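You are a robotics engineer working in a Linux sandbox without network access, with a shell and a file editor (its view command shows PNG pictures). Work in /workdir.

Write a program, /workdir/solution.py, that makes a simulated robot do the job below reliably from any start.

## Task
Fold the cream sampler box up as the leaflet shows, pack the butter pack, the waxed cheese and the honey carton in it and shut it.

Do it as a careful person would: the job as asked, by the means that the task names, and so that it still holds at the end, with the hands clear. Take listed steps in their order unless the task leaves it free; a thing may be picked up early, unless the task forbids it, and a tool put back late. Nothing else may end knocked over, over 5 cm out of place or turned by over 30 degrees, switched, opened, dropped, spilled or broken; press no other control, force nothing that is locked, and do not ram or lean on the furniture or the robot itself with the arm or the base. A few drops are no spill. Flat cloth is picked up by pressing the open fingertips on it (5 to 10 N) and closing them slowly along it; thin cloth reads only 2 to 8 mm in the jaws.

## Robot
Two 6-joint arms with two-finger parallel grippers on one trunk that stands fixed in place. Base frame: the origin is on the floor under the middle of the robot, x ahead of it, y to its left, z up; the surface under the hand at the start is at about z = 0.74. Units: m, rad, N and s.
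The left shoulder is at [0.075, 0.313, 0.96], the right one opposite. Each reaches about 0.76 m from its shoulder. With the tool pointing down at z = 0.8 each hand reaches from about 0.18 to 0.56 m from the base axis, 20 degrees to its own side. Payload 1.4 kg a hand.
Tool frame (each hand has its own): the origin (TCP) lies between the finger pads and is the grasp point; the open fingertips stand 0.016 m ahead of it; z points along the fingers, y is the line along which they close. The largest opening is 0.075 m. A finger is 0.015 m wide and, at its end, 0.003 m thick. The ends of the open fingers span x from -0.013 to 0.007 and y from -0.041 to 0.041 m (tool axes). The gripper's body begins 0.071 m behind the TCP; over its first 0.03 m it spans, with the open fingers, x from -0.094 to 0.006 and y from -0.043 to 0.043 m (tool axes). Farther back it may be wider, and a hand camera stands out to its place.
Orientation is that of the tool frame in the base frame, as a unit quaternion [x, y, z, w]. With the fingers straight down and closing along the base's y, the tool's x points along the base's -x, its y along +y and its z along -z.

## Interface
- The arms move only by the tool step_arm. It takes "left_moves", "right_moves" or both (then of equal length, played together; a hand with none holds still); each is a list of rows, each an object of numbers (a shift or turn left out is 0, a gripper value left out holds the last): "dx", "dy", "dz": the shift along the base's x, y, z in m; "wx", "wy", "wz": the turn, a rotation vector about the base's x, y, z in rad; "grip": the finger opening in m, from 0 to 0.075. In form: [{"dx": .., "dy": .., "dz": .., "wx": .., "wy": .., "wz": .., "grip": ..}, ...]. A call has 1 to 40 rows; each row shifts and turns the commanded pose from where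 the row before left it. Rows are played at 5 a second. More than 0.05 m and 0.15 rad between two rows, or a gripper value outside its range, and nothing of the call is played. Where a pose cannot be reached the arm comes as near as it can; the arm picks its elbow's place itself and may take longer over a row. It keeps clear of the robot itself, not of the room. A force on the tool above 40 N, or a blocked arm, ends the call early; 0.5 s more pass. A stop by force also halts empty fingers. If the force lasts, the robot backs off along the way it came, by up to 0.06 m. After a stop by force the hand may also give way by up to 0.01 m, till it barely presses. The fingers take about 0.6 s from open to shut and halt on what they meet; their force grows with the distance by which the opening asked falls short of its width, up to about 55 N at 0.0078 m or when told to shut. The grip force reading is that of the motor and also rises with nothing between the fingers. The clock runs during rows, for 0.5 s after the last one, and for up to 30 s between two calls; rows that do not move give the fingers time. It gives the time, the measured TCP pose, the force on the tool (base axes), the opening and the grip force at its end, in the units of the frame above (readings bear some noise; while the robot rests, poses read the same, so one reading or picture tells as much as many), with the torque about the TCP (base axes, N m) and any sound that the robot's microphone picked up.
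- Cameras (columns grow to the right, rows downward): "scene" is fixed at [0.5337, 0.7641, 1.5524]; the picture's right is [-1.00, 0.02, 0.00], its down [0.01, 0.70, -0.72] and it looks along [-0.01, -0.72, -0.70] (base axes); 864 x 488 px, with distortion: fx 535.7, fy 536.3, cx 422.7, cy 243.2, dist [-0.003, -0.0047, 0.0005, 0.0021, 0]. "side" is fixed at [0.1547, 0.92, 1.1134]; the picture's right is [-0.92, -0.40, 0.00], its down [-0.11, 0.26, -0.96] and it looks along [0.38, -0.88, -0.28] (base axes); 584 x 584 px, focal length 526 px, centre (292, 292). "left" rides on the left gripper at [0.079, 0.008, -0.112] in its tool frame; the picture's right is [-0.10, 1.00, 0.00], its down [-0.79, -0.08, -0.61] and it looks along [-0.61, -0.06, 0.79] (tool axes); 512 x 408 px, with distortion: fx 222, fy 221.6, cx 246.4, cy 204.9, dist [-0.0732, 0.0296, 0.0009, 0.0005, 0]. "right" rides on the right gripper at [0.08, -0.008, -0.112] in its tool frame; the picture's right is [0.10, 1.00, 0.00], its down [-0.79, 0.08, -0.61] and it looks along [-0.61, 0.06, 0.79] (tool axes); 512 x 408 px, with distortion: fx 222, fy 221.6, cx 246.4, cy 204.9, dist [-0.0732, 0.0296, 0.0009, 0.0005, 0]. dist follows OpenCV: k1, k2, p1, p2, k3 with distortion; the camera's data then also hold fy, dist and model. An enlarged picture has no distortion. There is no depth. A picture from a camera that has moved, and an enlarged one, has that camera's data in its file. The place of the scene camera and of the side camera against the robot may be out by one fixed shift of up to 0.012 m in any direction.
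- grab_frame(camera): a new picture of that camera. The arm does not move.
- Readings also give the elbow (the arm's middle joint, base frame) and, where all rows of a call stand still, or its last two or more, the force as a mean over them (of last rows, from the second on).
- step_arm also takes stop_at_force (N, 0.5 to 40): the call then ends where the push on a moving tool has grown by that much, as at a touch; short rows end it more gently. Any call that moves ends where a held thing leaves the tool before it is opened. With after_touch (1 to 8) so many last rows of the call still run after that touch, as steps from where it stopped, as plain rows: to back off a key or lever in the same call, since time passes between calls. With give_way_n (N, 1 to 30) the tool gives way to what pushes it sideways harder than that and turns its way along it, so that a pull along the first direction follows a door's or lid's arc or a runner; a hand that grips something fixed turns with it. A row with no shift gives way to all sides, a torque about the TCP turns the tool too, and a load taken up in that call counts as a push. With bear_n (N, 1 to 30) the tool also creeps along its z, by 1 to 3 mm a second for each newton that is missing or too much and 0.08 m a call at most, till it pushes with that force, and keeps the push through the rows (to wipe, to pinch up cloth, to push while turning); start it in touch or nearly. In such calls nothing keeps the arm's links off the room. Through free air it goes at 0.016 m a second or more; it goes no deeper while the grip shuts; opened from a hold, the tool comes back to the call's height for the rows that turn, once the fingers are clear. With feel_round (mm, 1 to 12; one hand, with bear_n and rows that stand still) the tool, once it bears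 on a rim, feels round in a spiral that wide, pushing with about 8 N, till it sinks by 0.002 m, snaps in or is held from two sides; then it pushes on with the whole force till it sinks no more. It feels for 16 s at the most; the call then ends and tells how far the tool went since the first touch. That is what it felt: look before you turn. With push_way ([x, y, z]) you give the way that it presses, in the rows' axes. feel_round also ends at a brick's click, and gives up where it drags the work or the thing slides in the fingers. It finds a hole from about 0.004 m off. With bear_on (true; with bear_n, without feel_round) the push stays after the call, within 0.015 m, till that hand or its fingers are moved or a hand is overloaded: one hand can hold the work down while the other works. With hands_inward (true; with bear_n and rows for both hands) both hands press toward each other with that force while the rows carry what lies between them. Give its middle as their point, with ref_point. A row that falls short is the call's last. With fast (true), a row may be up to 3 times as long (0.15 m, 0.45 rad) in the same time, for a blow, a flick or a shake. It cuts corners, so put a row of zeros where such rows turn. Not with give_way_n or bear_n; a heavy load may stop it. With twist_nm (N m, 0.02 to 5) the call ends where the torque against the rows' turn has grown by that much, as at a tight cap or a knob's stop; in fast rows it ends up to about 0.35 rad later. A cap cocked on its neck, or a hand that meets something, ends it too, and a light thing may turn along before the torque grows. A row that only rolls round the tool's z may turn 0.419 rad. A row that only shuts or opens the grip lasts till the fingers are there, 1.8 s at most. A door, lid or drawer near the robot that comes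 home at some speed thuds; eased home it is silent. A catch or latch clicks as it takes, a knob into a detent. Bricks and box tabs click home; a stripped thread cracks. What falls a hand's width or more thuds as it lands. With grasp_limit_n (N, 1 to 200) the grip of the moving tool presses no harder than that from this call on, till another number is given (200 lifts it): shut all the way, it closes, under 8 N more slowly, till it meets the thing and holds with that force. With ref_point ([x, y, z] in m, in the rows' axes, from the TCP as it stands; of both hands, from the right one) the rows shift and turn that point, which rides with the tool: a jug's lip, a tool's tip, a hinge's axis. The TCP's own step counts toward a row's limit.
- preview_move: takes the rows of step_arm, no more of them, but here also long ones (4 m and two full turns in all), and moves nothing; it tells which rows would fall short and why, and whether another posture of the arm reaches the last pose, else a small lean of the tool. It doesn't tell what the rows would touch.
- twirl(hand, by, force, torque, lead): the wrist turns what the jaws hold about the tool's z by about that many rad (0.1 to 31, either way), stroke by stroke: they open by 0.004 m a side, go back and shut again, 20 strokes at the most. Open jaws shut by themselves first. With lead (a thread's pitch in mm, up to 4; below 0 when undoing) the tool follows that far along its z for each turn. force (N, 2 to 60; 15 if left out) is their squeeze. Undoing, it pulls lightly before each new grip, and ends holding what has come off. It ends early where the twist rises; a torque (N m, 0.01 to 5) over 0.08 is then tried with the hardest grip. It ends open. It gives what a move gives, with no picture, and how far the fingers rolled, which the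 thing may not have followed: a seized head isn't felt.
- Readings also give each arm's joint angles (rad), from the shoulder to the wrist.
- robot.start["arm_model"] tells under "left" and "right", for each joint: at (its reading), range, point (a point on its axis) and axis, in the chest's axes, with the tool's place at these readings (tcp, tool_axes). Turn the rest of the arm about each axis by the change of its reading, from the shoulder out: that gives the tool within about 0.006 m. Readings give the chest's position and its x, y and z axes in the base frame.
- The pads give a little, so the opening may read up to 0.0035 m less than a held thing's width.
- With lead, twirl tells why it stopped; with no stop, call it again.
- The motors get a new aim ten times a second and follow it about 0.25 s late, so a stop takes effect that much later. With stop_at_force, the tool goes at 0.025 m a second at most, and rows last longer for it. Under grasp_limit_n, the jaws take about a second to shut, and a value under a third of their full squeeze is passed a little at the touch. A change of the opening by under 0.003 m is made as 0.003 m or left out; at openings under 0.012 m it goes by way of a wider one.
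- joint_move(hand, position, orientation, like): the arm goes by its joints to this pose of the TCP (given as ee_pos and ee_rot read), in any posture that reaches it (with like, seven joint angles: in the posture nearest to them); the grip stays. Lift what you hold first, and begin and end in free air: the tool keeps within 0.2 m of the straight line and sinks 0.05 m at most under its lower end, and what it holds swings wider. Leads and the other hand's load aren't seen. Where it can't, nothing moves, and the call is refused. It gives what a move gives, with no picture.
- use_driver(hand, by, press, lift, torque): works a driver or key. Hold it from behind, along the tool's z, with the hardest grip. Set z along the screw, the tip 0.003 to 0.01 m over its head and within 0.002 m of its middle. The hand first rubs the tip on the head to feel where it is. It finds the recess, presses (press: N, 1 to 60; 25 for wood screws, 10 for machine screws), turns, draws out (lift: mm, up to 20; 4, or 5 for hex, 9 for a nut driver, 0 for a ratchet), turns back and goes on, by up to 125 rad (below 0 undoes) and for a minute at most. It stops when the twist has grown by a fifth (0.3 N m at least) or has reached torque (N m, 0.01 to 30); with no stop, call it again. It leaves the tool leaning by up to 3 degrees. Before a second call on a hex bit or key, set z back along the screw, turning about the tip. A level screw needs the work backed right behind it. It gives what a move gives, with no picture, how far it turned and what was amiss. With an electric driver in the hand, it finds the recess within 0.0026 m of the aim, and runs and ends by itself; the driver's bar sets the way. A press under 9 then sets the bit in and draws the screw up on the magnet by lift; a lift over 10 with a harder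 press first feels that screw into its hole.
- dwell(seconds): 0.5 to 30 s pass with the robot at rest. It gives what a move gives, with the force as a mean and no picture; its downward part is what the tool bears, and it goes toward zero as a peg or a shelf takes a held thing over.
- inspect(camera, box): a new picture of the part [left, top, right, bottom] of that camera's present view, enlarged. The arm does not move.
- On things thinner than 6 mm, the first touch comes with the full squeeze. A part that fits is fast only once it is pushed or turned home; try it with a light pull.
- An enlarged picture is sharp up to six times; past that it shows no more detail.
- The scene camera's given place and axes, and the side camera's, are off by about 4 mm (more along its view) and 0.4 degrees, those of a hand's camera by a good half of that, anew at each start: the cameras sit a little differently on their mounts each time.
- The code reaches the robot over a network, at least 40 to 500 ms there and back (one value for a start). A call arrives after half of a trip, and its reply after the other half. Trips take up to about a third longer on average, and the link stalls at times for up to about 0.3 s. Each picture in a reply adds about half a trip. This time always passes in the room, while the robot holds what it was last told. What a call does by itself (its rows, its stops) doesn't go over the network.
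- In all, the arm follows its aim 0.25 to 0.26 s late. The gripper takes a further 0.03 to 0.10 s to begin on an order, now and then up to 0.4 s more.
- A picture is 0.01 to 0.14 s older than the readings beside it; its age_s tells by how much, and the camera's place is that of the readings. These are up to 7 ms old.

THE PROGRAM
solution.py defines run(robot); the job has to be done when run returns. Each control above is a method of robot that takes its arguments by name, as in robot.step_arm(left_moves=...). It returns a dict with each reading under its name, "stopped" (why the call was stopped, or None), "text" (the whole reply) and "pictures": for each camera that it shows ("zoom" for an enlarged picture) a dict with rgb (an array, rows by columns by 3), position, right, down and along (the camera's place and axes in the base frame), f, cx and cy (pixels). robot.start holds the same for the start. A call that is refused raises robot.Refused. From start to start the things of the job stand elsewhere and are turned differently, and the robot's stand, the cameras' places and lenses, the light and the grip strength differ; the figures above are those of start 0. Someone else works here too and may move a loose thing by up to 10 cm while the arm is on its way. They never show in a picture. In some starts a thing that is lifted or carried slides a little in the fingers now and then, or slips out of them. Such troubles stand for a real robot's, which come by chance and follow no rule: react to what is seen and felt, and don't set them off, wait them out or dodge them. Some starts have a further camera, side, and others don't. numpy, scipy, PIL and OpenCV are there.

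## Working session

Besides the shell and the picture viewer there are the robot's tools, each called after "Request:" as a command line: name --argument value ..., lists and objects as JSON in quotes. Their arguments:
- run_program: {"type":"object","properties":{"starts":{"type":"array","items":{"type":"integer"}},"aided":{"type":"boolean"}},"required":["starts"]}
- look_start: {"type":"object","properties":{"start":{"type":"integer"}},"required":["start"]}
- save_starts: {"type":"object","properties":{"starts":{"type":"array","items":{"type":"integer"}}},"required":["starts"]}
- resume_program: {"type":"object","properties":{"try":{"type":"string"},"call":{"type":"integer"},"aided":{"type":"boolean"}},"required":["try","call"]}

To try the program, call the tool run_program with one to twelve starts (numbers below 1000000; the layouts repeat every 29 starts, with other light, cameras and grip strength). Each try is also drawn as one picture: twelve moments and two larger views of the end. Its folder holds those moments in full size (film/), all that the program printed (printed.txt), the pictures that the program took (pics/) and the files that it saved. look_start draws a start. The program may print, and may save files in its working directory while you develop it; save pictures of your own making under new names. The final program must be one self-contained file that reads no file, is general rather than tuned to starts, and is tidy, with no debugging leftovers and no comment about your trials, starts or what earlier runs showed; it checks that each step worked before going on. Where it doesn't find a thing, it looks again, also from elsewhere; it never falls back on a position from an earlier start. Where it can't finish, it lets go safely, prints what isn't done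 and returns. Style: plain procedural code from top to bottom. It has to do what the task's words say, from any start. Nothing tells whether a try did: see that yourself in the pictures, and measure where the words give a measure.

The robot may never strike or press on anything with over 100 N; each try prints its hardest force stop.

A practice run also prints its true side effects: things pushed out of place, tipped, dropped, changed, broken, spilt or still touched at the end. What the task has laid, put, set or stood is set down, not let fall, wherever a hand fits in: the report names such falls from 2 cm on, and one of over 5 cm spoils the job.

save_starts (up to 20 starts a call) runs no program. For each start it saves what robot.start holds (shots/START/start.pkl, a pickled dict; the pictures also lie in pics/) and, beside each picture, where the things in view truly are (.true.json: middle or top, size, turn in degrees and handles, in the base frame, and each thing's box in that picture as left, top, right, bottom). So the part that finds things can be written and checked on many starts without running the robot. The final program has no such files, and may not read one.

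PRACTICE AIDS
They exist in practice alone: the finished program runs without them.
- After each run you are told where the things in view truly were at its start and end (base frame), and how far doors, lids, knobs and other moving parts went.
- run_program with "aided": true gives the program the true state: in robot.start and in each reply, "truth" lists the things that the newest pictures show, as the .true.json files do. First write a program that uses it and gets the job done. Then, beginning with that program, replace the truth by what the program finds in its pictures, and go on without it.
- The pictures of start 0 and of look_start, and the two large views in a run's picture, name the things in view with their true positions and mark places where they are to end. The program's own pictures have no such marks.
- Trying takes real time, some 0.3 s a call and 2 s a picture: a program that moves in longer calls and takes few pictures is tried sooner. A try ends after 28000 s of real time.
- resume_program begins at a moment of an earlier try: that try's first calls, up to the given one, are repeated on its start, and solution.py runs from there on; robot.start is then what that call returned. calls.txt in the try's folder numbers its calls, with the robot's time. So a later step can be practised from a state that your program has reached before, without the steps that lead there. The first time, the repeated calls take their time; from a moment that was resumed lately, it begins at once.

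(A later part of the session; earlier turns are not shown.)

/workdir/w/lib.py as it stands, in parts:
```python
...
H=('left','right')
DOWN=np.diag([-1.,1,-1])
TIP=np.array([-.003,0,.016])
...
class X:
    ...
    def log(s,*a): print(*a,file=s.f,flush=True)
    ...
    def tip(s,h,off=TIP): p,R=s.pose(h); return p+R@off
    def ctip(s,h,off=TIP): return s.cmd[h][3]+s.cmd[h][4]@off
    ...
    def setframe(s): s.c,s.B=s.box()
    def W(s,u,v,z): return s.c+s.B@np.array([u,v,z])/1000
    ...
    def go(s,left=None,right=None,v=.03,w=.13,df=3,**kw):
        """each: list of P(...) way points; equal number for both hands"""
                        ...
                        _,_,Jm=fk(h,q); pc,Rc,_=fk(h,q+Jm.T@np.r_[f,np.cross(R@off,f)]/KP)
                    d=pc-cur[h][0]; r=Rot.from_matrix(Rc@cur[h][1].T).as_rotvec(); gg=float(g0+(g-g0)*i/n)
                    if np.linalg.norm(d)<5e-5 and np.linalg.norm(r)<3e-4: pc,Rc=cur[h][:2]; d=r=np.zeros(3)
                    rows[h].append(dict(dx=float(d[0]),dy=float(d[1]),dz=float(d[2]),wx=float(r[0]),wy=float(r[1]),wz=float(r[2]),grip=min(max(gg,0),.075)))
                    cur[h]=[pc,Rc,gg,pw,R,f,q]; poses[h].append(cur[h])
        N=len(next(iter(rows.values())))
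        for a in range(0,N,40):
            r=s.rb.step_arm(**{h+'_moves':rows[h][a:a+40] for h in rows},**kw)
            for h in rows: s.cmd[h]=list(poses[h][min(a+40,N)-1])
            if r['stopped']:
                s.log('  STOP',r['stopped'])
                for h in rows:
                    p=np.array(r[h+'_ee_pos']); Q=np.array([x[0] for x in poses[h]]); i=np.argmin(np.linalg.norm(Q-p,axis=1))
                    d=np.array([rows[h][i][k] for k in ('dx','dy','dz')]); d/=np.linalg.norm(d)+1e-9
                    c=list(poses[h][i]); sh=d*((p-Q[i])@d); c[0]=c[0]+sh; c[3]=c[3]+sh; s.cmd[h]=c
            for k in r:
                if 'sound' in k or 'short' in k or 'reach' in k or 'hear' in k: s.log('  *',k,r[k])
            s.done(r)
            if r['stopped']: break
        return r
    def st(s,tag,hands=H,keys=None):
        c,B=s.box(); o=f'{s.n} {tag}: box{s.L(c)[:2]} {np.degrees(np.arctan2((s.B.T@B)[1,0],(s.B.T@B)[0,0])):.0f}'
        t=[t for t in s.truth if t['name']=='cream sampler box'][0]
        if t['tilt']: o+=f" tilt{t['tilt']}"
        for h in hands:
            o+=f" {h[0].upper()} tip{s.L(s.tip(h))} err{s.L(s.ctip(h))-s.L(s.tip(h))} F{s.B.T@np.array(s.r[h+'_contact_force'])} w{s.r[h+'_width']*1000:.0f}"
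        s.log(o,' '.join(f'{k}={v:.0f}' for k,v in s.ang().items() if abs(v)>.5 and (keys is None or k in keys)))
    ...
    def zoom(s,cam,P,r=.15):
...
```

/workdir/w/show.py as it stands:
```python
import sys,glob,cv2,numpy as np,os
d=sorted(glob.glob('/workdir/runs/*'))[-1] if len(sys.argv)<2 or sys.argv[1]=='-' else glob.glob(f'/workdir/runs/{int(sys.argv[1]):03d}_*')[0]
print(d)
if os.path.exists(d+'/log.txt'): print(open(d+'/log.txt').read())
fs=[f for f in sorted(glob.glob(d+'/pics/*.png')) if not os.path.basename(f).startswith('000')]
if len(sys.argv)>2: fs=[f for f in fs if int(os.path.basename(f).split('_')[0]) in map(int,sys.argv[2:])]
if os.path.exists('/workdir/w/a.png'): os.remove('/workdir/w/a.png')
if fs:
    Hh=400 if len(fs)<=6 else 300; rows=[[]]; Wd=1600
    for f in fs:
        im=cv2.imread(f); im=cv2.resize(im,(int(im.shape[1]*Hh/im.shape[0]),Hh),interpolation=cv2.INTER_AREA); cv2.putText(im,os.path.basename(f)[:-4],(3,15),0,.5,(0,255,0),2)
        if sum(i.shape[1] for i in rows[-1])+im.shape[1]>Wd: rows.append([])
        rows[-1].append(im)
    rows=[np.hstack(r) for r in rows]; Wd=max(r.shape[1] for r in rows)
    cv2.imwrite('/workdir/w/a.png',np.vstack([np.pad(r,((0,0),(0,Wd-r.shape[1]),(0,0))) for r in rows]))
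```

View /workdir/w/s0.png

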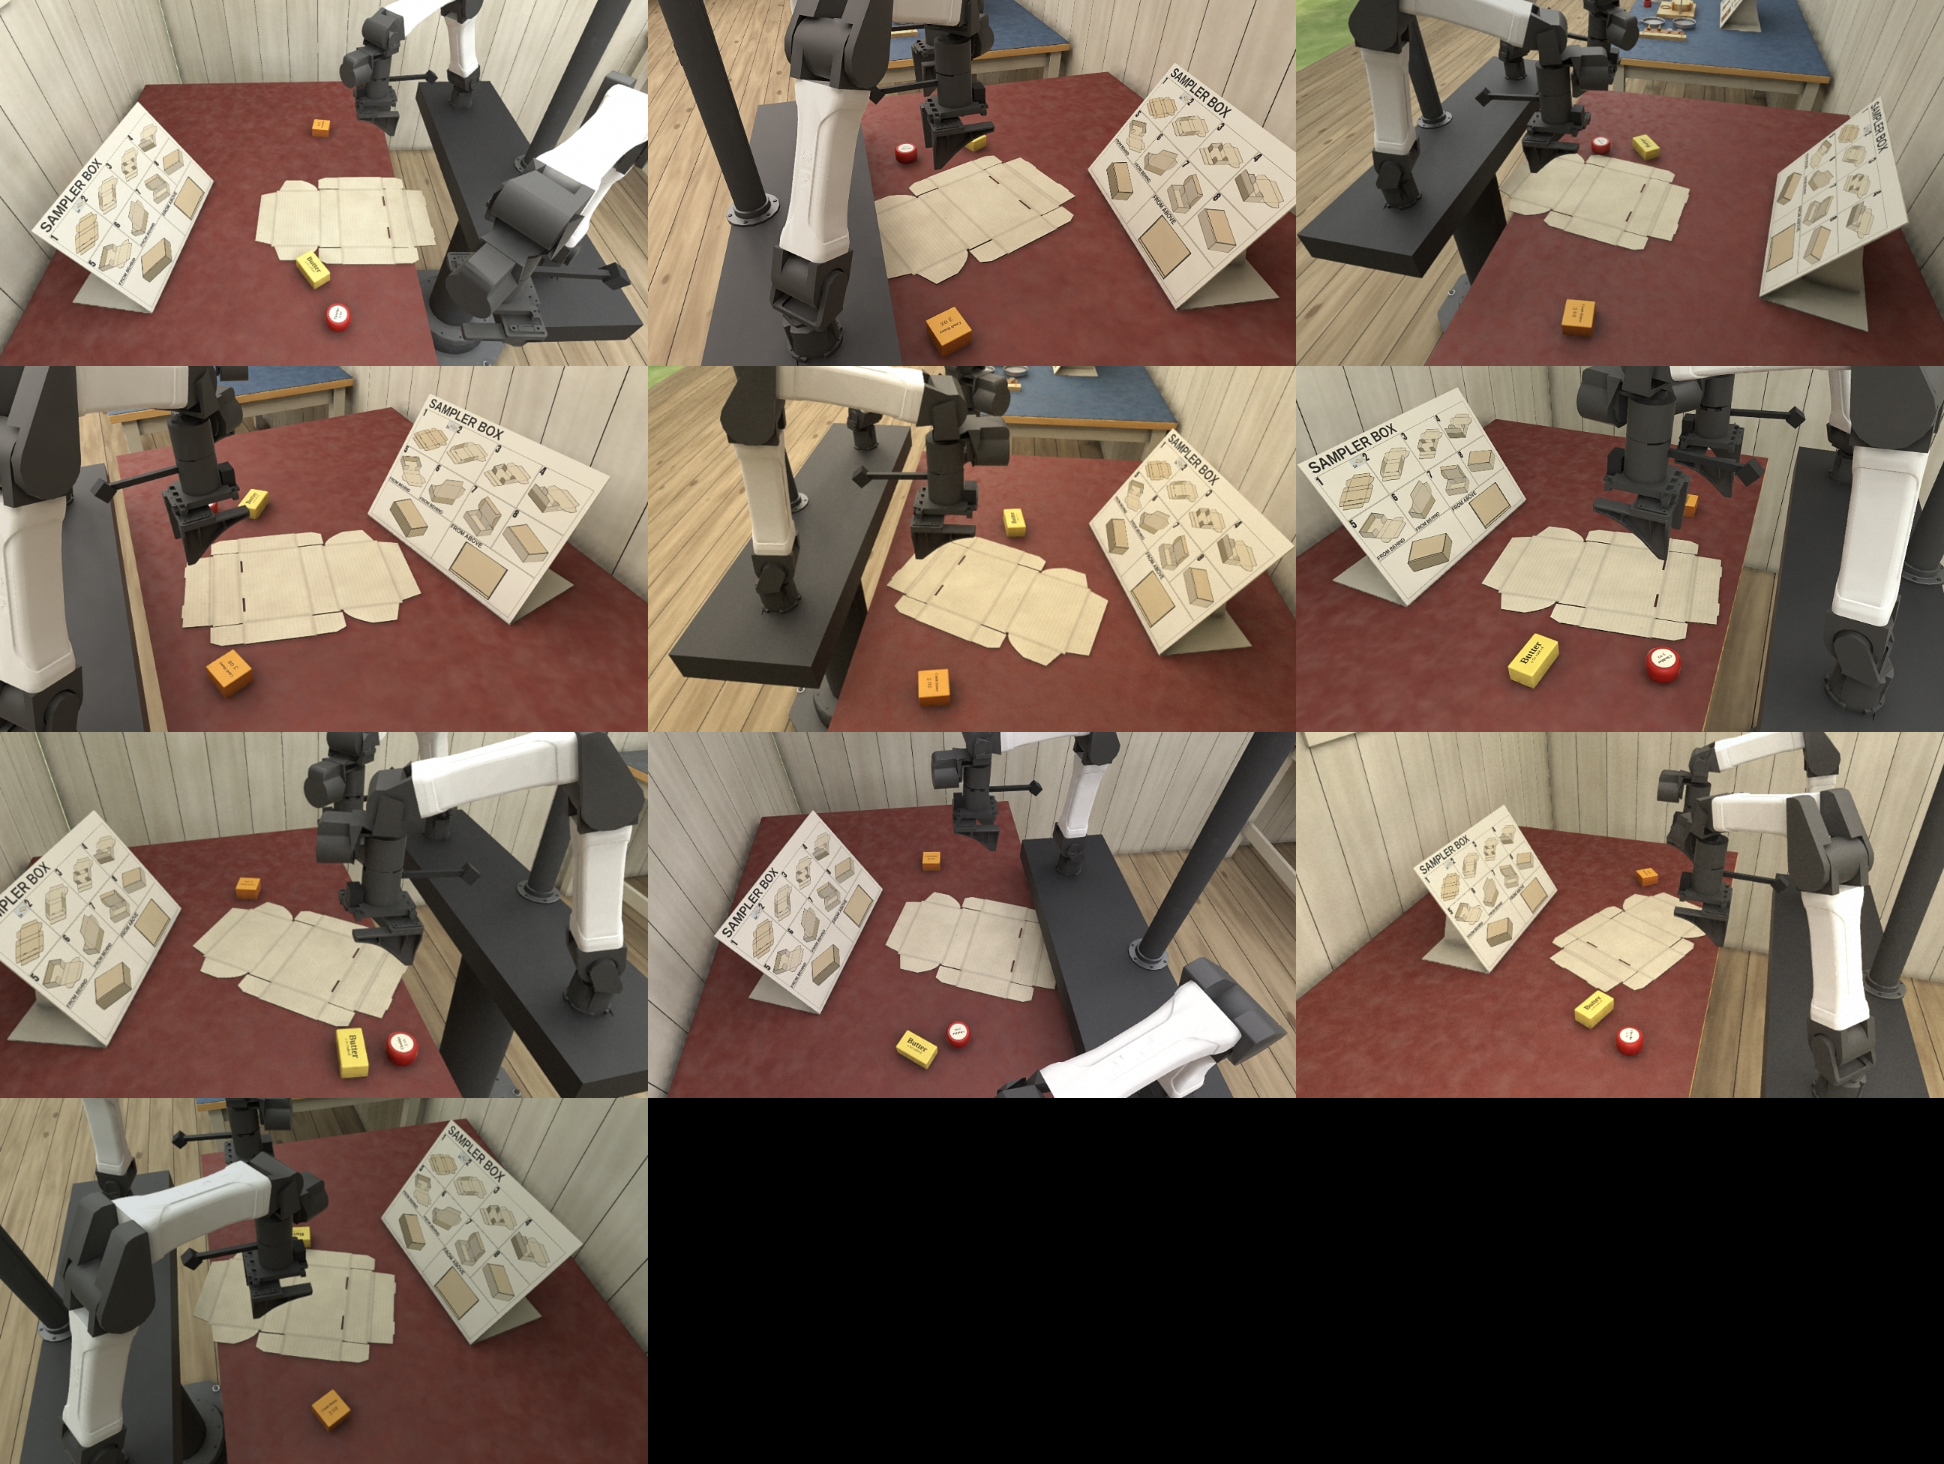

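```bash
cd /workdir; cat > w/top.py <<'E'
import pickle,cv2,numpy as np,json
def proj(cam,P):
    d=P-np.array(cam['position']); z=d@np.array(cam['along']); x=d@np.array(cam['right'])/z; y=d@np.array(cam['down'])/z
    if 'dist' in cam:
        k1,k2,p1,p2,k3=cam['dist']; r2=x*x+y*y; s=1+k1*r2+k2*r2*r2+k3*r2**3
        x,y=x*s+2*p1*x*y+p2*(r2+2*x*x), y*s+p1*(r2+2*y*y)+2*p2*x*y
    return np.stack([cam['f']*x+cam['cx'],cam.get('fy',cam['f'])*y+cam['cy']],-1)
S=330
yy,xx=np.meshgrid(np.arange(.6,-.6,-1/S),np.arange(1.,.05,-1/S))
P=np.stack([xx,yy,0*xx+.74],-1); out=[]
for n in range(20):
    c=pickle.load(open(f'shots/{n}/start.pkl','rb'))['pictures']['scene']
    m=proj(c,P).astype(np.float32); o=cv2.remap(c['rgb'][...,::-1].copy(),m[...,0],m[...,1],cv2.INTER_LINEAR)
    for x in (.2,.4,.6,.8): cv2.line(o,(0,int((1-x)*S)),(999,int((1-x)*S)),(255,150,0),1)
    for y in (-.4,-.2,0,.2,.4): cv2.line(o,(int((.6-y)*S),0),(int((.6-y)*S),999),(255,150,0),1)
    cv2.putText(o,str(n),(3,20),0,.7,(0,255,0),2); out.append(o)
cv2.imwrite('w/a.png',np.vstack([np.hstack(out[i:i+5]) for i in range(0,20,5)]))
E
python3 w/top.py
```

```text
(no output)
```

View /workdir/w/a.png

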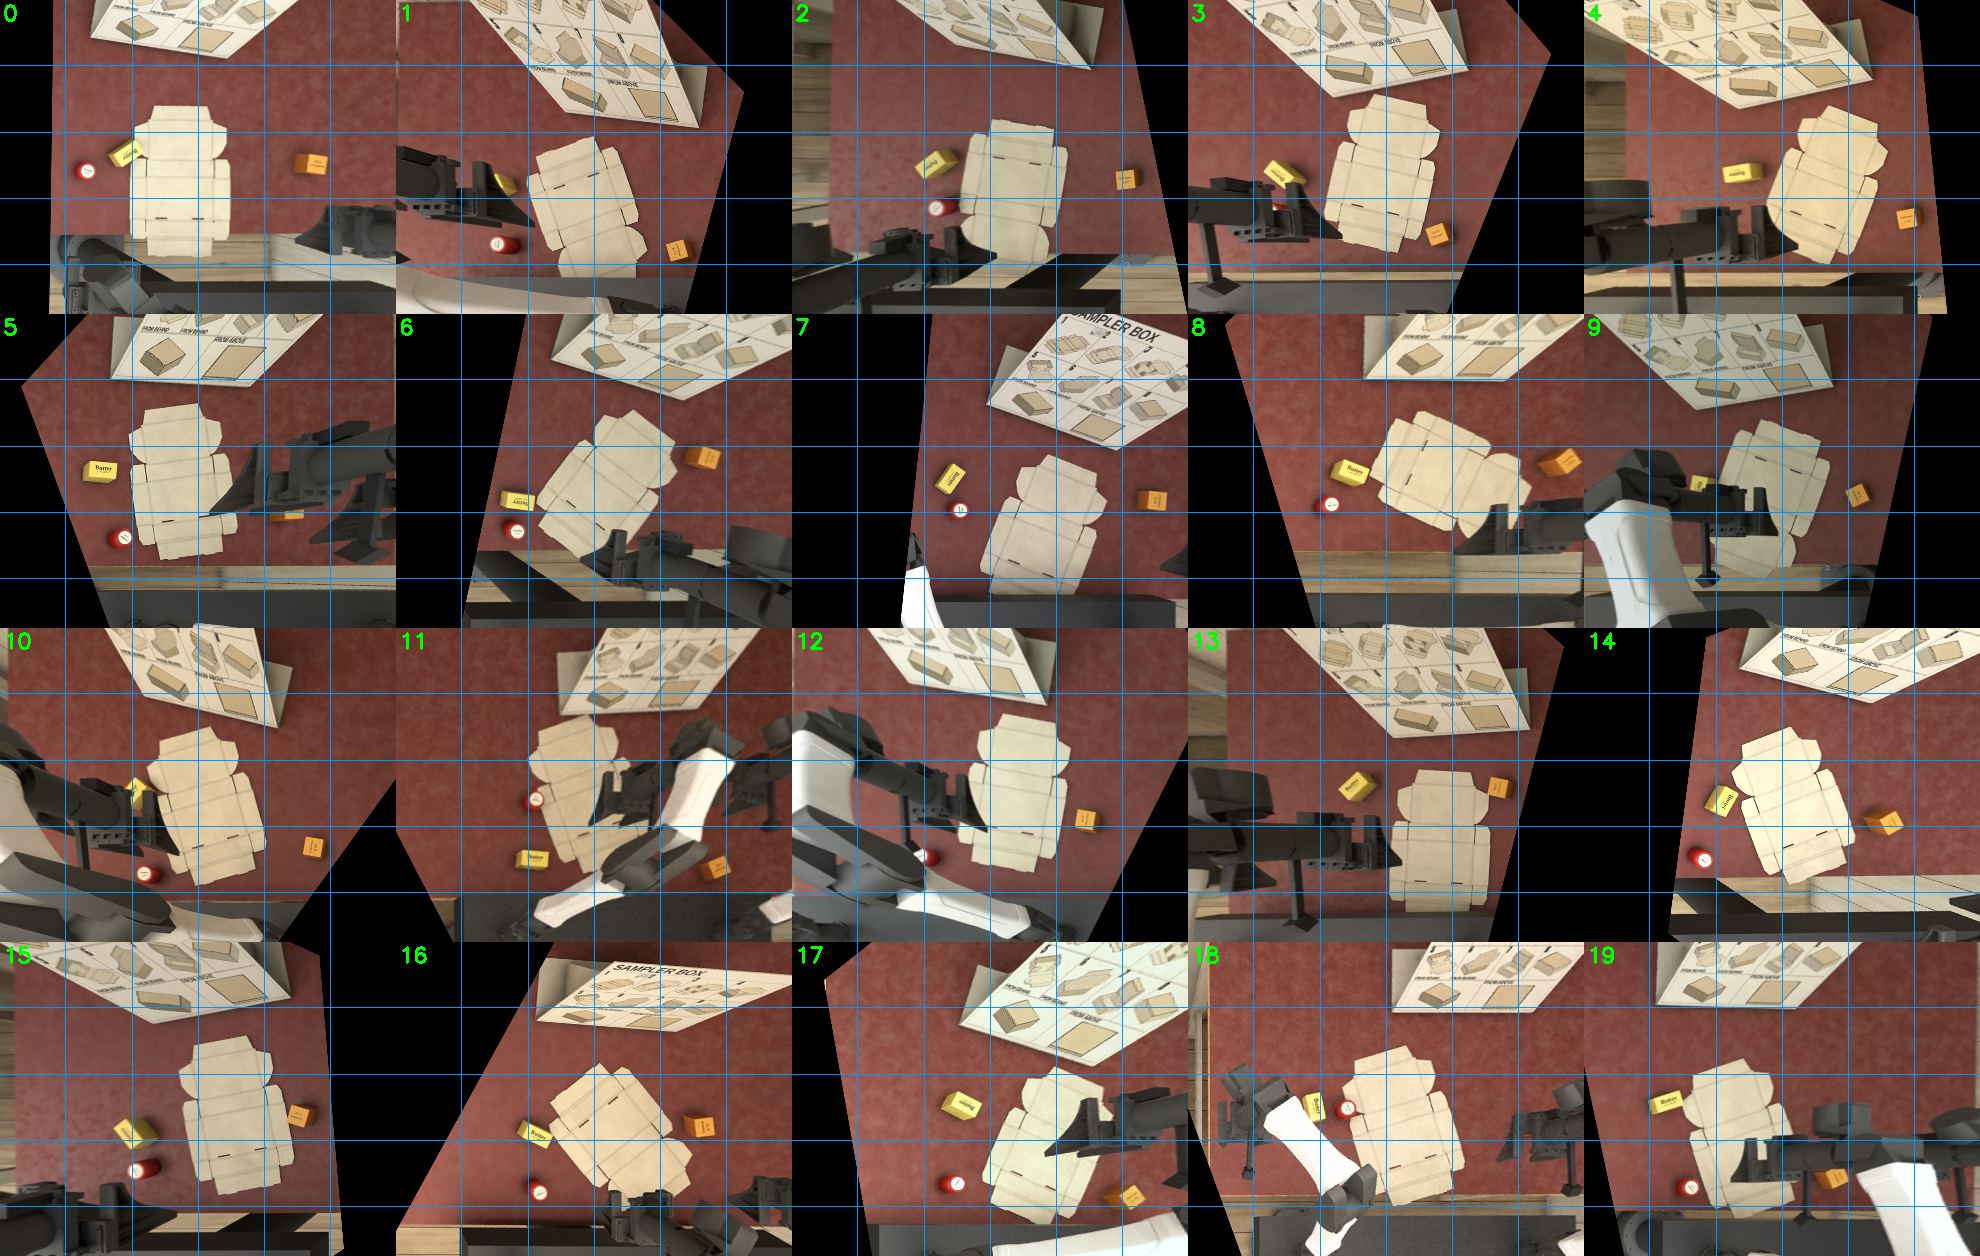

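```bash
cd /workdir
cat > w/steps.py <<'E'
from lib import *
Z=np.array([0,0,1.])
def cs(a): return np.cos(np.radians(a)),np.sin(np.radians(a))
def rot(ax,d): return Rot.from_rotvec(np.array(ax,float)/np.linalg.norm(ax)*np.radians(d)).as_matrix()
def other(h): return H[1-H.index(h)]
def sg(h): return 1 if h=='left' else -1
def lean(e,t,R=DOWN):
    """tool top leans toward horizontal direction e by t degrees"""
    return rot(np.cross(Z,e),t)@R
def across(e):
    """fingers down, closing along e, camera toward the robot"""
    y=e if e[1]>0 else -e
    return np.c_[np.cross(y,-Z),y,-Z]
def outer(R,e,g): return TIP+[0,np.sign(R[:,1]@e)*g/2,0]
def hold(x,h,p,R,F=20):
    x.go(**{h:[P(p+Z*.07,R,0,[0,0,0]),P(p+Z*.012)]})
    x.go(**{h:[P(p+Z*.003,F=[0,0,-3]),P(F=[0,0,-F])]},v=.008,df=6)
def unhold(x,h,up=.08):
    p=x.ctip(h); x.go(**{h:[P(F=[0,0,0]),P(p+Z*up)]},df=8)
def bite(x,h,o,e,L,top=38,N=12,T=5,t0=8,roll=.8,FH=20,pitch=0,key=None,g=.05):
    """friction lift. o hinge point on table, e outward, L panel length"""
    R0=rot(e,pitch*-np.sign(e[1]))@across(e); R=lean(e,t0,R0); off=outer(R,e,g); k=other(h)
    x.go(**{h:[P(o+e*(L+.013)+Z*.07,R,g,[0,0,0],off),P(o+e*(L+.013)+Z*.01,off=off)]})
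    x.go(**{h:[P(o+e*(L+.013),F=-3*Z,off=off),P(o+e*(L-.003),F=-6*e-3.5*Z,off=off),P(off=off)]},v=.006)
    p=x.tip(h,off); x.log('  seat',(p-o)@e*1000-L*1000,(p[2]-.74)*1000)
    x.go(**{h:P(p,F=-N*e-4*Z,off=off),k:P(F=.6*N*e-FH*Z)})
    p=x.tip(h,off); x.log('  seat',(p-o)@e*1000-L*1000,(p[2]-.74)*1000)
    w=[]
    for a in np.linspace(0,top,9):
        c,s=cs(a); r=e*c+Z*s; t=Z*c-e*s
        w.append(P(p+L*(r-e),lean(e,t0-roll*a,R0),F=-N*r+t*T*min(1,.3+a/15)*(1 if a<22 else .8),off=off))
    x.go(**{h:w},df=6)
    x.st('bitten',[h],key)
    p=x.ctip(h,off)
    x.go(**{h:[P(F=[0,0,0],off=off),P(p+e*.025+Z*.005,lean(e,t0,R0),off=off)],k:P(F=-FH*Z)},df=6)
    x.st('rest',[],key)
def wedge(x,h,o,e,L,top=133,T=3.5,t0=45,t1=45,r=None,pitch=0,key=None,g=.07,back=60,wait=0):
    R0=rot(e,pitch*-np.sign(e[1]))@across(e); R=lean(e,t0,R0); off=outer(R,e,g); r=r or L-.011
    x.go(**{h:[P(o+e*(L+.018)+Z*.025,R,g,[0,0,0],off),P(o+e*(L+.018)+Z*.008,off=off)]})
    x.go(**{h:[P(o+e*(L+.014),F=-2*Z,off=off),P(o+e*(r-.002),F=-4*e-2*Z,off=off),P(off=off)]},v=.007)
    x.st('under',[h],key)
    w=[]
    for a in np.linspace(10,top,14):
        c,s=cs(a); tt=t0+(t1-t0)*np.clip((a-70)/50,0,1)
        w.append(P(o-e*.003+r*(e*c+Z*s),lean(e,tt,R0),F=(Z*c-e*s)*T if a>40 else -e*T+Z*T*.7,off=off))
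    x.go(**{h:w+[P(off=off)]*(1+wait*5)})
    x.st('over',[h],key)
    w=[]
    for a in np.linspace(top,back,5):
        c,s=cs(a); w.append(P(o-e*.003+r*(e*c+Z*s),lean(e,t0+(t1-t0)*np.clip((a-70)/50,0,1),R0),F=[0,0,0],off=off))
    x.go(**{h:w+[P(o+e*(L+.01)+Z*(L+.03),off=off)]})
    x.st('rest',[],key)
def side(x,h):
    s=sg(h); e=x.B@[0,s,0]; o=x.W(0,s*101.5,0); k=other(h); key=['Ls' if s>0 else 'Rs']
    hold(x,k,x.W(0,-s*40,0),lean(-e,20,across(e)))
    bite(x,h,o,e,.051,key=key)
    wedge(x,h,o,e,.051,key=key)
def ear(x,h,f,top=150,sa=75):
    s=sg(h); e=x.B@[0,s,0]; U=x.B@[f,0,0]; c,sn=cs(sa); d=e*c+Z*sn; n=Z*c-e*sn
    o=x.W(f*63,s*101.5,0)+d*.02; R=lean(e,90-sa,across(e)); r=.036
    def at(a): c,s=cs(a); return o+r*(U*c+n*s)
    def ff(a): c,s=cs(a); return 1.2*(n*c-U*s)
    x.go(**{h:[P(at(-35)+d*.06,R,0,[0,0,0]),P(at(-35))]})
    x.go(**{h:[P(at(a),F=ff(a)) for a in np.linspace(-20,top,16)]+[P()]*3})
    x.st('ear over',[h])
    x.go(**{h:[P(at(a),F=[0,0,0]) for a in np.linspace(top,top-50,4)]+[P(at(top-50)+d*.06)]})
    x.st('ear rest',[])
E
cat > solution.py <<'E'
import sys; sys.path.insert(0,'/workdir/w')
from steps import *
def run(robot):
    x=X(robot); x.setframe(); W=x.W; B=x.B
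    x.go(left=P(W(0,150,150),DOWN),right=P(W(0,-200,150),DOWN))
    side(x,'right')
    for f in (-1,1): ear(x,'right',f)
    x.zoom('side',W(0,-60,20),.15)
    x.go(right=P(W(0,-150,120))); unhold(x,'left'); x.go(left=P(W(0,170,100)))
    x.setframe()
    side(x,'left')
    for f in (-1,1): ear(x,'left',f)
    x.go(left=P(W(0,200,150))); unhold(x,'right'); x.go(right=P(W(0,-200,150)))
    x.st('end',[])
    x.zoom('side',W(0,0,20),.15);x.zoom('scene',W(0,0,20),.2)
E
```

```text
(no output)
```

Request:
run_program --starts '[0]' --aided true

```text
start 0: the program ran to its end; ended at 92 s after 44 calls; force stops 1, the hardest at 40 N; side effects: none; picture: runs/018_start0/film.png
truly, at the start (base frame, m): cream sampler box middle [0.39, 0.058, 0.741], turned -91.0 degrees; butter pack middle [0.53, 0.231, 0.756], turned 123.0 degrees; cream sampler box inside top [0.392, 0.058, 0.743], turned -91.0 degrees; waxed cheese middle [0.478, 0.353, 0.756], turned -108.0 degrees; honey carton middle [0.494, -0.32, 0.756], turned 81.0 degrees; cream sampler box right front ear middle [0.295, -0.067, 0.741], turned to -0.0 degrees (shut 90.0, open 0.0); cream sampler box right side middle [0.387, -0.069, 0.741], turned to 0.0 degrees (shut 90.0, open 0.0); cream sampler box front wall middle [0.298, 0.06, 0.741], turned to -0.0 degrees (shut 90.0, open 0.0); cream sampler box wall top middle [0.269, 0.061, 0.741], turned to -0.0 degrees (shut 90.0, open 0.0); cream sampler box right back ear middle [0.479, -0.07, 0.741], turned to 0.0 degrees (shut 90.0, open 0.0); cream sampler box inner wall middle [0.241, 0.061, 0.741], turned to -0.0 degrees (shut 90.0, open 0.0); cream sampler box back wall middle [0.482, 0.056, 0.741], turned to -0.0 degrees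 (shut 90.0, open 0.0); cream sampler box right lid wing middle [0.57, -0.061, 0.741], turned to 0.0 degrees (shut 90.0, open 0.0); cream sampler box left front ear middle [0.3, 0.187, 0.741], turned to -0.0 degrees (shut 90.0, open 0.0); cream sampler box left side middle [0.393, 0.185, 0.741], turned to 0.0 degrees (shut 90.0, open 0.0); cream sampler box lid middle [0.569, 0.055, 0.741], turned to -0.0 degrees (shut 90.0, open 0.0)
truly, at the end (base frame, m): cream sampler box middle [0.385, 0.028, 0.741], turned -91.0 degrees; butter pack middle [0.53, 0.231, 0.756], turned 123.0 degrees; cream sampler box inside top [0.387, 0.028, 0.743], turned -91.0 degrees; waxed cheese middle [0.478, 0.353, 0.756], turned -108.0 degrees; honey carton middle [0.494, -0.32, 0.756], turned 81.0 degrees; cream sampler box left side middle [0.387, 0.153, 0.752], turned to 24.4 degrees (shut 90.0, open 0.0); cream sampler box right back ear middle [0.462, -0.063, 0.775], turned to 60.0 degrees (shut 90.0, open 0.0); cream sampler box right side middle [0.384, -0.084, 0.765], turned to 64.7 degrees (shut 90.0, open 0.0); cream sampler box left back ear middle [0.479, 0.151, 0.752], turned to 0.2 degrees (shut 90.0, open 0.0); cream sampler box left front ear middle [0.295, 0.154, 0.752], turned to -0.2 degrees (shut 90.0, open 0.0); cream sampler box right front ear middle [0.291, -0.08, 0.766], turned to 5.7 degrees (shut 90.0, open 0.0); cream sampler box left lid wing middle [0.57, 0.141, 0.742], turned to 0.0 degrees (shut 90.0, open 0.0); cream sampler box back wall middle [0.478, 0.027, 0.741], turned to 0.0 degrees (shut 90.0, open 0.0); cream sampler box right lid wing middle [0.566, -0.091, 0.742], turned to 1.4 degrees (shut 90.0, open 0.0); cream sampler box front wall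 middle [0.293, 0.03, 0.742], turned to 0.0 degrees (shut 90.0, open 0.0); cream sampler box lid middle [0.565, 0.025, 0.742], turned to -0.0 degrees (shut 90.0, open 0.0)
truly, parts that move: cream sampler box right front ear turns from 90 (shut) to 0 (open) degrees: -0 at the start, -0 to 5.9 on the way, 5.7 at the end; cream sampler box right side turns from 90 (shut) to 0 (open) degrees: 0 at the start, 0 to 125.7 on the way, 64.7 at the end; cream sampler box front wall turns from 90 (shut) to 0 (open) degrees: -0 at the start, -0 to 0.2 on the way, 0 at the end; cream sampler box wall top turns from 90 (shut) to 0 (open) degrees: -0 at the start, -0.3 to -0 on the way, -0.3 at the end; cream sampler box right back ear turns from 90 (shut) to 0 (open) degrees: 0 at the start, 0 to 149.7 on the way, 60 at the end; cream sampler box inner wall turns from 90 (shut) to 0 (open) degrees: -0 at the start, -0 to -0 on the way, -0 at the end; cream sampler box back wall turns from 90 (shut) to 0 (open) degrees: -0 at the start, -0 to 0.1 on the way, 0 at the end; cream sampler box right lid wing turns from 90 (shut) to 0 (open) degrees: 0 at the start, 0 to 1.4 on the way, 1.4 at the end
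```

```bash
cd /workdir; python3 w/show.py
```

```text
/workdir/runs/018_start0
  seat -8.594580736476921 0.926883505974474
  seat -11.521670976523424 1.396949883218923
  * right hand out of reach, approached as far as the arm can row 8 (row 8: the arm would meet the other arm; short by 0.004 m and 0.052 rad)
7 bitten: box[0. 0.] -0 R tip[   0.1 -109.1   21.8] err[0.8 2.  1.5] F[ -4.5 -15.7   2.8] w51 Rs=32
8 rest: box[0. 0.] -0 Rs=10
10 under: box[0. 0.] -0 R tip[  -1.  -115.3   36.2] err[  1.    0.6 -11.4] F[-2.  -0.9  1.6] w70 Rs=18
11 over: box[-0.  1.] -0 R tip[  0.5 -48.8  66.4] err[ -0.5   2.3 -12.4] F[-0.5 -3.   1. ] w69 Rs=126
12 rest: box[-0.  1.] -0 Rs=64
14 ear over: box[1. 1.] -0 R tip[ -39.  -103.7   31. ] err[ 7.2 14.4 -7. ] F[-1.3 -1.3  0. ] w0 Rs=83 Rfe=6
15 ear rest: box[-0.  1.] -0 Rfe=6 Rs=65
17 ear over: box[-2.  1.] -1 R tip[ 42.4 -96.6  33.7] err[-10.6   7.3  -9.7] F[2.4 0.5 0.3] w0 Rbe=150 Rs=53 Rfe=6
18 ear rest: box[-2.  1.] -1 Rbe=78 Rs=53 Rfe=6
  seat -9.486342465251518 0.1245038376288532
  seat -13.620058802848561 0.2524248503407156
28 bitten: box[ 0. -1.] 0 L tip[-4.2 93.6 25.8] err[ 3.4 11.3 -3.7] F[-5.  10.3  7.3] w51 Ls=55
29 rest: box[ 0. -1.] 0 Ls=24
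  STOP stopped in row 7 (left hand): the force on the tool passed its limit at 40 N (the readings are from after the stop); the commanded pose is now the measured one
31 under: box[ 0. -1.] 0 L tip[  7.  123.8  30.7] err[-7.   3.4 -5.7] F[-1.6  0.3 -1.1] w70 Ls=24
32 over: box[ -0.1 -25. ] -1 tilt2 L tip[ 9.4 57.6 47.2] err[ -9.4 -11.1   6.9] F[-0.   4.2  1.2] w70 Ls=46
33 rest: box[ -1.1 -25.1] 0 Ls=25
35 ear over: box[ -1.9 -31.1] 1 L tip[-19.8  92.7  30. ] err[-12.   -3.4  -6.1] F[-0.6  1.1  0.7] w0 Ls=24 Rs=65 Rbe=58 Rfe=6
36 ear rest: box[ -1.9 -31.1] 1 Rs=65 Rbe=58 Ls=24 Rfe=6
38 ear over: box[ -1.9 -31.1] 1 L tip[31.9 93.4 25.1] err[-0.1 -4.1 -1.1] F[ 1.5  0.1 -0.4] w0 Ls=24 Rs=65 Rbe=58 Rfe=6
39 ear rest: box[ -1.9 -31.1] 1 Rs=65 Rbe=58 Ls=24 Rfe=6
42 end: box[ -1.9 -31.1] 1 Ls=24 Rbe=60 Rs=65 Rfe=6 Rw=1
```

View /workdir/w/a.png

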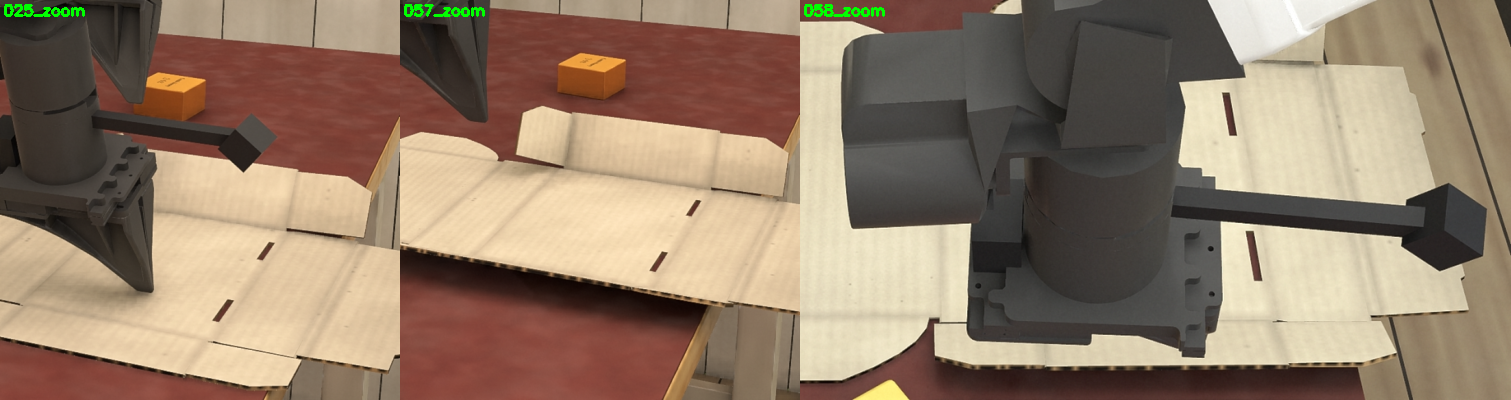

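```bash
cd /workdir; sed -n 27,34p runs/018*/calls.txt; ls runs/018*/film; python3 - <<'E'
import pickle,numpy as np
s=pickle.load(open('/workdir/runs/018_start0/states.pkl','rb'))
for n in (29,30,31): print(n, s[n][1]['text'][:1500],'\n')
for n in (17,18,19,20,21,22,23,24,25,26): print(n,{t['name'][18:]:t['now'] for t in s[n][1]['truth'] if 'now' in t and 'right' in t['name']})
E
```

```text
27 55.7 s step_arm
28 58.1 s step_arm
29 60.3 s step_arm
30 62.0 s step_arm
31 63.9 s step_arm
32 67.7 s step_arm
33 70.1 s step_arm
34 72.1 s step_arm
00_0s.png
01_7s.png
02_18s.png
03_24s.png
04_32s.png
05_46s.png
06_51s.png
07_64s.png
08_70s.png
09_76s.png
10_90s.png
11_92s.png
29 time: 60.3
left_ee_pos: [0.3878, 0.1891, 0.7943]
left_ee_rot: [0.016, 0.998, -0.068, -0.002]
left_contact_force: [2.9, -1.6, -1.2]
left_wrist_torque: [0.06, 0.01, 0.04]
left_width: 0.0503
left_finger_force: 0.1
left_joint angles: [0.236, 0.618, 0.0, 1.791, 0.705, 1.436, 0.204]
left_elbow: [0.2281, 0.2601, 1.1748]
right_ee_pos: [0.3884, -0.0006, 0.7563]
right_ee_rot: [0.006, 0.978, 0.209, 0.02]
right_contact_force: [0.4, -1.7, 16.3]
right_wrist_torque: [0.02, -0.06, -0.01]
right_width: 0.0
right_finger_force: 41.5
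right_joint angles: [0.562, 0.831, 0.0, 1.655, 0.386, 1.241, 0.621]
right_elbow: [0.2419, -0.185, 1.1381]
left joints allow a turn about the tool's z of: [2.269, -1.92]
right joints allow a turn about the tool's z of: [1.396, -2.793]
chest position: [-0.0003, 0.0001, 0.9601]
chest axes: [[1.0, 0.0, 0.0002], [0.0, 1.0, 0.0], [-0.0002, 0.0, 1.0]] 

30 time: 62.0
left_ee_pos: [0.3899, 0.216, 0.7843]
left_ee_rot: [0.016, 0.924, -0.382, -0.009]
left_contact_force: [-3.8, -1.4, 1.7]
left_wrist_torque: [0.05, 0.03, 0.05]
left_width: 0.0702
left_finger_force: 0.1
left_joint angles: [-0.084, 0.778, 0.0, 1.789, 0.698, 0.792, -0.169]
left_elbow: [0.2651, 0.3171, 1.148]
right_ee_pos: [0.3883, -0.0006, 0.7563]
right_ee_rot: [0.006, 0.978, 0.209, 0.02]
right_contact_force: [1.4, 0.5, 15.8]
right_wrist_torque: [0.0, -0.05, 0.03]
right_width: 0.0
right_finger_force: 41.9
right_joint angles: [0.562, 0.831, 0.0, 1.655, 0.386, 1.241, 0.621]
right_elbow: [0.2419, -0.185, 1.1381]
left joints allow a turn about the tool's z of: [1.92, -2.269]
chest position: [-0.0003, 0.0001, 0.9601]
chest axes: [[1.0, 0.0, 0.0002], [0.0, 1.0, 0.0], [-0.0002, 0.0, 1.0]] 

31 time: 63.9
left_ee_pos: [0.3964, 0.1939, 0.7819]
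left_ee_rot: [0.016, 0.923, -0.385, 0.003]
left_contact_force: [-1.6, 0.4, -1.1]
left_wrist_torque: [0.02, -0.02, 0.02]
left_width: 0.0702
left_finger_force: 0.1
left_joint angles: [-0.03, 0.771, 0.0, 1.812, 0.599, 0.78, -0.08]
left_elbow: [0.2637, 0.306, 1.149]
right_ee_pos: [0.3917, 0.0048, 0.7616]
right_ee_rot: [0.007, 0.974, 0.227, 0.022]
right_contact_force: [0.5, 0.8, -0.2]
right_wrist_torque: [0.03, -0.05, 0.01]
right_width: 0.0
right_finger_force: 42.0
right_joint angles: [0.56, 0.826, 0.0, 1.653, 0.367, 1.213, 0.628]
right_elbow: [0.241, -0.186, 1.1388]
left joints allow a turn about the tool's z of: [2.094, -2.269]
chest position: [-0.0001, 0.0001, 0.9601]
chest axes: [[1.0, 0.0, 0.0], [0.0, 1.0, 0.0], [0.0, 0.0, 1.0]]
stops so far: 1, the hardest at 40 N
stopped in row 7 (left hand): the force on the tool passed its limit at 40 N (the readings are from after the stop); the commanded pose is now the measured one 

17 {'right back ear': 149.7, 'right side': 52.9, 'right front ear': 5.8, 'right lid wing': -0.0}
18 {'right back ear': 78.4, 'right side': 53.1, 'right lid wing': -0.0, 'right front ear': 5.8}
19 {'right back ear': 78.4, 'right side': 53.1, 'right lid wing': -0.0, 'right front ear': 5.8}
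20 {'right side': 53.1, 'right back ear': 77.4, 'right front ear': 5.8}
21 {'right side': 53.1, 'right back ear': 77.3, 'right front ear': 5.8}
22 {'right side': 53.1, 'right back ear': 77.3, 'right front ear': 5.8, 'right lid wing': -0.0}
23 {'right side': 53.1, 'right back ear': 77.3, 'right front ear': 5.8}
24 {'right side': 56.5, 'right back ear': 46.5, 'right front ear': 5.8, 'right lid wing': 0.0}
25 {'right side': 56.4, 'right back ear': 46.2, 'right front ear': 5.8, 'right lid wing': 0.0}
26 {'right side': 56.4, 'right back ear': 46.1, 'right front ear': 5.8, 'right lid wing': 0.0}
```

View /workdir/runs/018_start0/film.png

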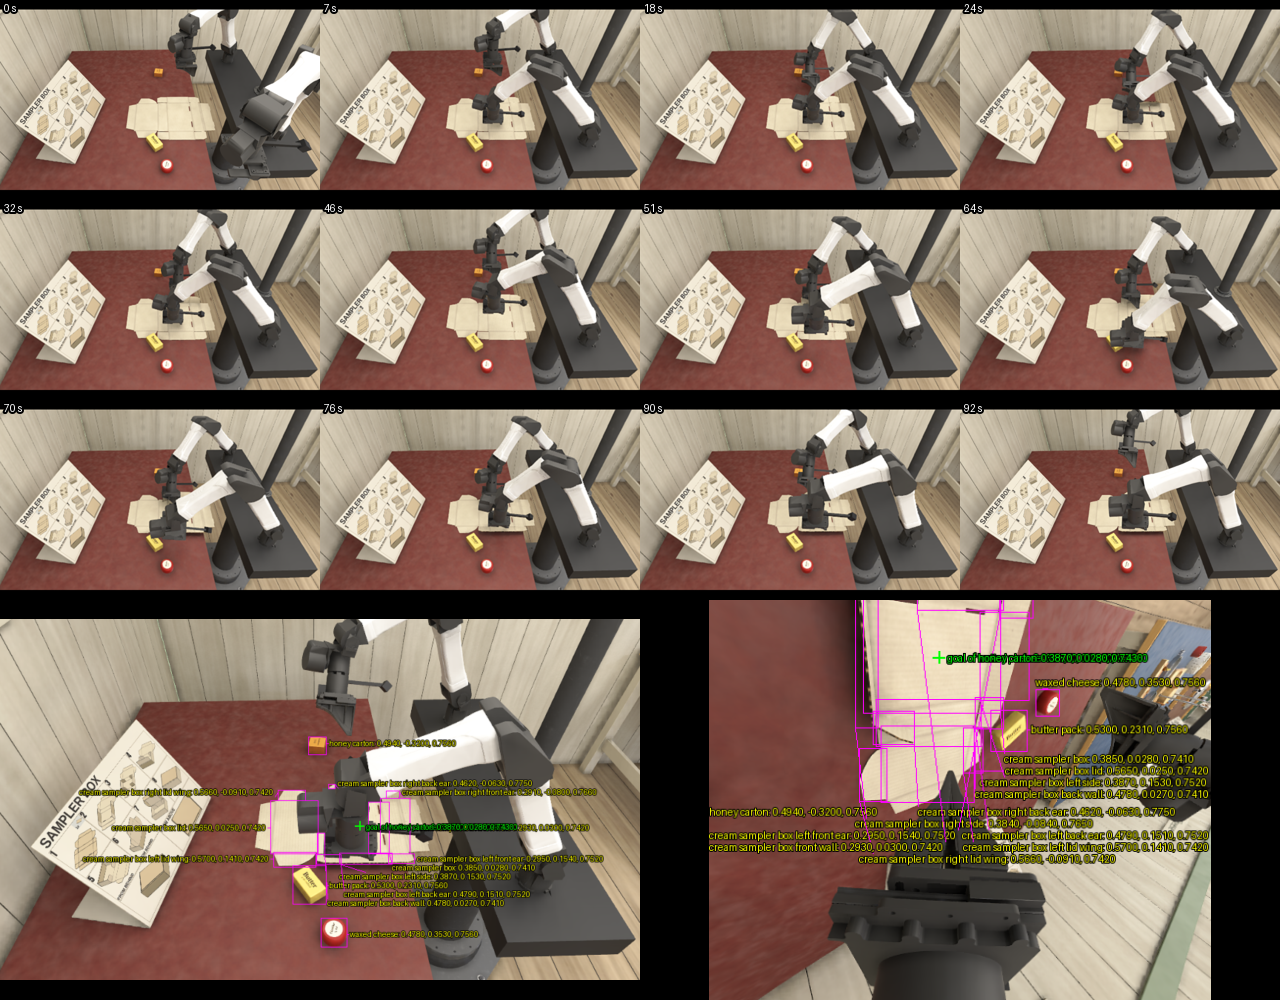

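```bash
cd /workdir
python3 - <<'E'
s=open('w/lib.py').read()
a=s.index("                for h in rows:\n                    p=np.array(r[h+'_ee_pos']); Q=")
b=s.index("            for k in r:\n")
s=s[:a]+"""                for h in H:
                    p=np.array(r[h+'_ee_pos']); R=Rot.from_quat(r[h+'_ee_rot']).as_matrix()
                    s.cmd[h]=[p,R,s.cmd[h][2],p,R,np.zeros(3),np.array(r[h+'_joint angles'])[JJ]]
"""+s[b:]
open('w/lib.py','w').write(s)
s=open('w/steps.py').read()
a=s.index('def wedge'); 
s=s[:a]+'''def wedge(x,h,o,e,L,top=140,T=3.5,t0=40,t1=45,r=None,pitch=0,key=None,g=.07,back=60,wait=2):
    R0=rot(e,pitch*-np.sign(e[1]))@across(e); R=lean(e,t0,R0); off=outer(R,e,g); r=r or L-.011
    x.go(**{h:[P(o+e*(L+.018)+Z*.025,R,g,[0,0,0],off),P(o+e*(L+.018)+Z*.004,off=off)]})
    x.go(**{h:[P(o+e*(r-.002)+Z*.003,F=-2*e,off=off),P(off=off)]},v=.007)
    x.st('under',[h],key); x.log('  tipz',(x.tip(h,off)[2]-.74)*1000)
    w=[]
    for a in np.linspace(10,top,14):
        c,s=cs(a); tt=t0+(t1-t0)*np.clip((a-70)/50,0,1)
        w.append(P(o-e*.003+r*(e*c+Z*s),lean(e,tt,R0),F=(Z*c-e*s)*T if a>40 else -e*T+Z*T*.7,off=off))
    x.go(**{h:w+[P(off=off)]*(1+wait*5)})
    x.st('over',[h],key)
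    w=[]
    for a in np.linspace(top,back,5):
        c,s=cs(a); w.append(P(o-e*.003+r*(e*c+Z*s),lean(e,t0+(t1-t0)*np.clip((a-70)/50,0,1),R0),F=[0,0,0],off=off))
    x.go(**{h:w+[P(o+e*(L+.02)+Z*(L+.02),off=off)]})
    x.st('rest',[],key)
def side(x,h):
    s=sg(h); e=x.B@[0,s,0]; o=x.W(0,s*101.5,0); k=other(h); key=['Ls' if s>0 else 'Rs']
    hold(x,k,x.W(0,-s*45,0),lean(-e,22,across(e)))
    bite(x,h,o,e,.051,key=key,top=36,roll=.6)
    wedge(x,h,o,e,.051,key=key)
def ear(x,h,f,top=160,sa=72,s0=.014):
    s=sg(h); e=x.B@[0,s,0]; U=x.B@[f,0,0]; c,sn=cs(sa); d=e*c+Z*sn; n=Z*c-e*sn
    o=x.W(f*63,s*101.5,0)+d*s0; R=lambda a: lean(e,np.interp(a,[40,130],[40,0]),across(e))
    def at(a): c,s=cs(a); return o+np.interp(a,[60,130],[.047,.040])*(U*c+n*s)-n*np.interp(a,[-30,0,90],[.0,0,0])
    def ff(a): c,s=cs(a); return 1.2*(n*c-U*s)
    p=at(0)+e*.022
    x.go(**{h:[P(p+e*.03+Z*.06,R(0),0,[0,0,0]),P(p)]})
    for A in ([0,10,20,30,40,50],[60,70,80,90,100],list(range(110,top+1,10))+[top]*3):
        x.go(**{h:[P(at(a),R(a),F=ff(a)) for a in A]})
        x.st('ear %d'%A[-1],[h])
    x.go(**{h:[P(at(a),R(max(a,120)),F=[0,0,0]) for a in np.linspace(top,top-60,4)]+[P(at(top-60)+Z*.07)]})
    x.st('ear rest',[])
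'''
s=s.replace("P(p+Z*.07,R,0,[0,0,0]),P(p+Z*.012)","P(p+Z*.1,R,0,[0,0,0]),P(p+Z*.012)").replace("up=.08","up=.1")
open('w/steps.py','w').write(s)
E
cat > solution.py <<'E'
import sys; sys.path.insert(0,'/workdir/w')
from steps import *
def run(robot):
    x=X(robot); x.setframe(); W=x.W; B=x.B
    x.go(left=P(W(0,150,150),DOWN),right=P(W(0,-200,150),DOWN))
    side(x,'right')
    for f in (-1,1): ear(x,'right',f)
    x.go(right=P(W(0,-150,120))); unhold(x,'left'); x.go(left=P(W(0,170,100)))
    x.setframe()
    side(x,'left')
    for f in (-1,1): ear(x,'left',f)
    x.go(left=P(W(0,330,150))); unhold(x,'right'); x.go(right=P(W(0,-200,150)))
    x.st('end',[])
    x.zoom('side',W(0,0,20),.15);x.zoom('scene',W(0,0,20),.2)
E
```

```text
(no output)
```

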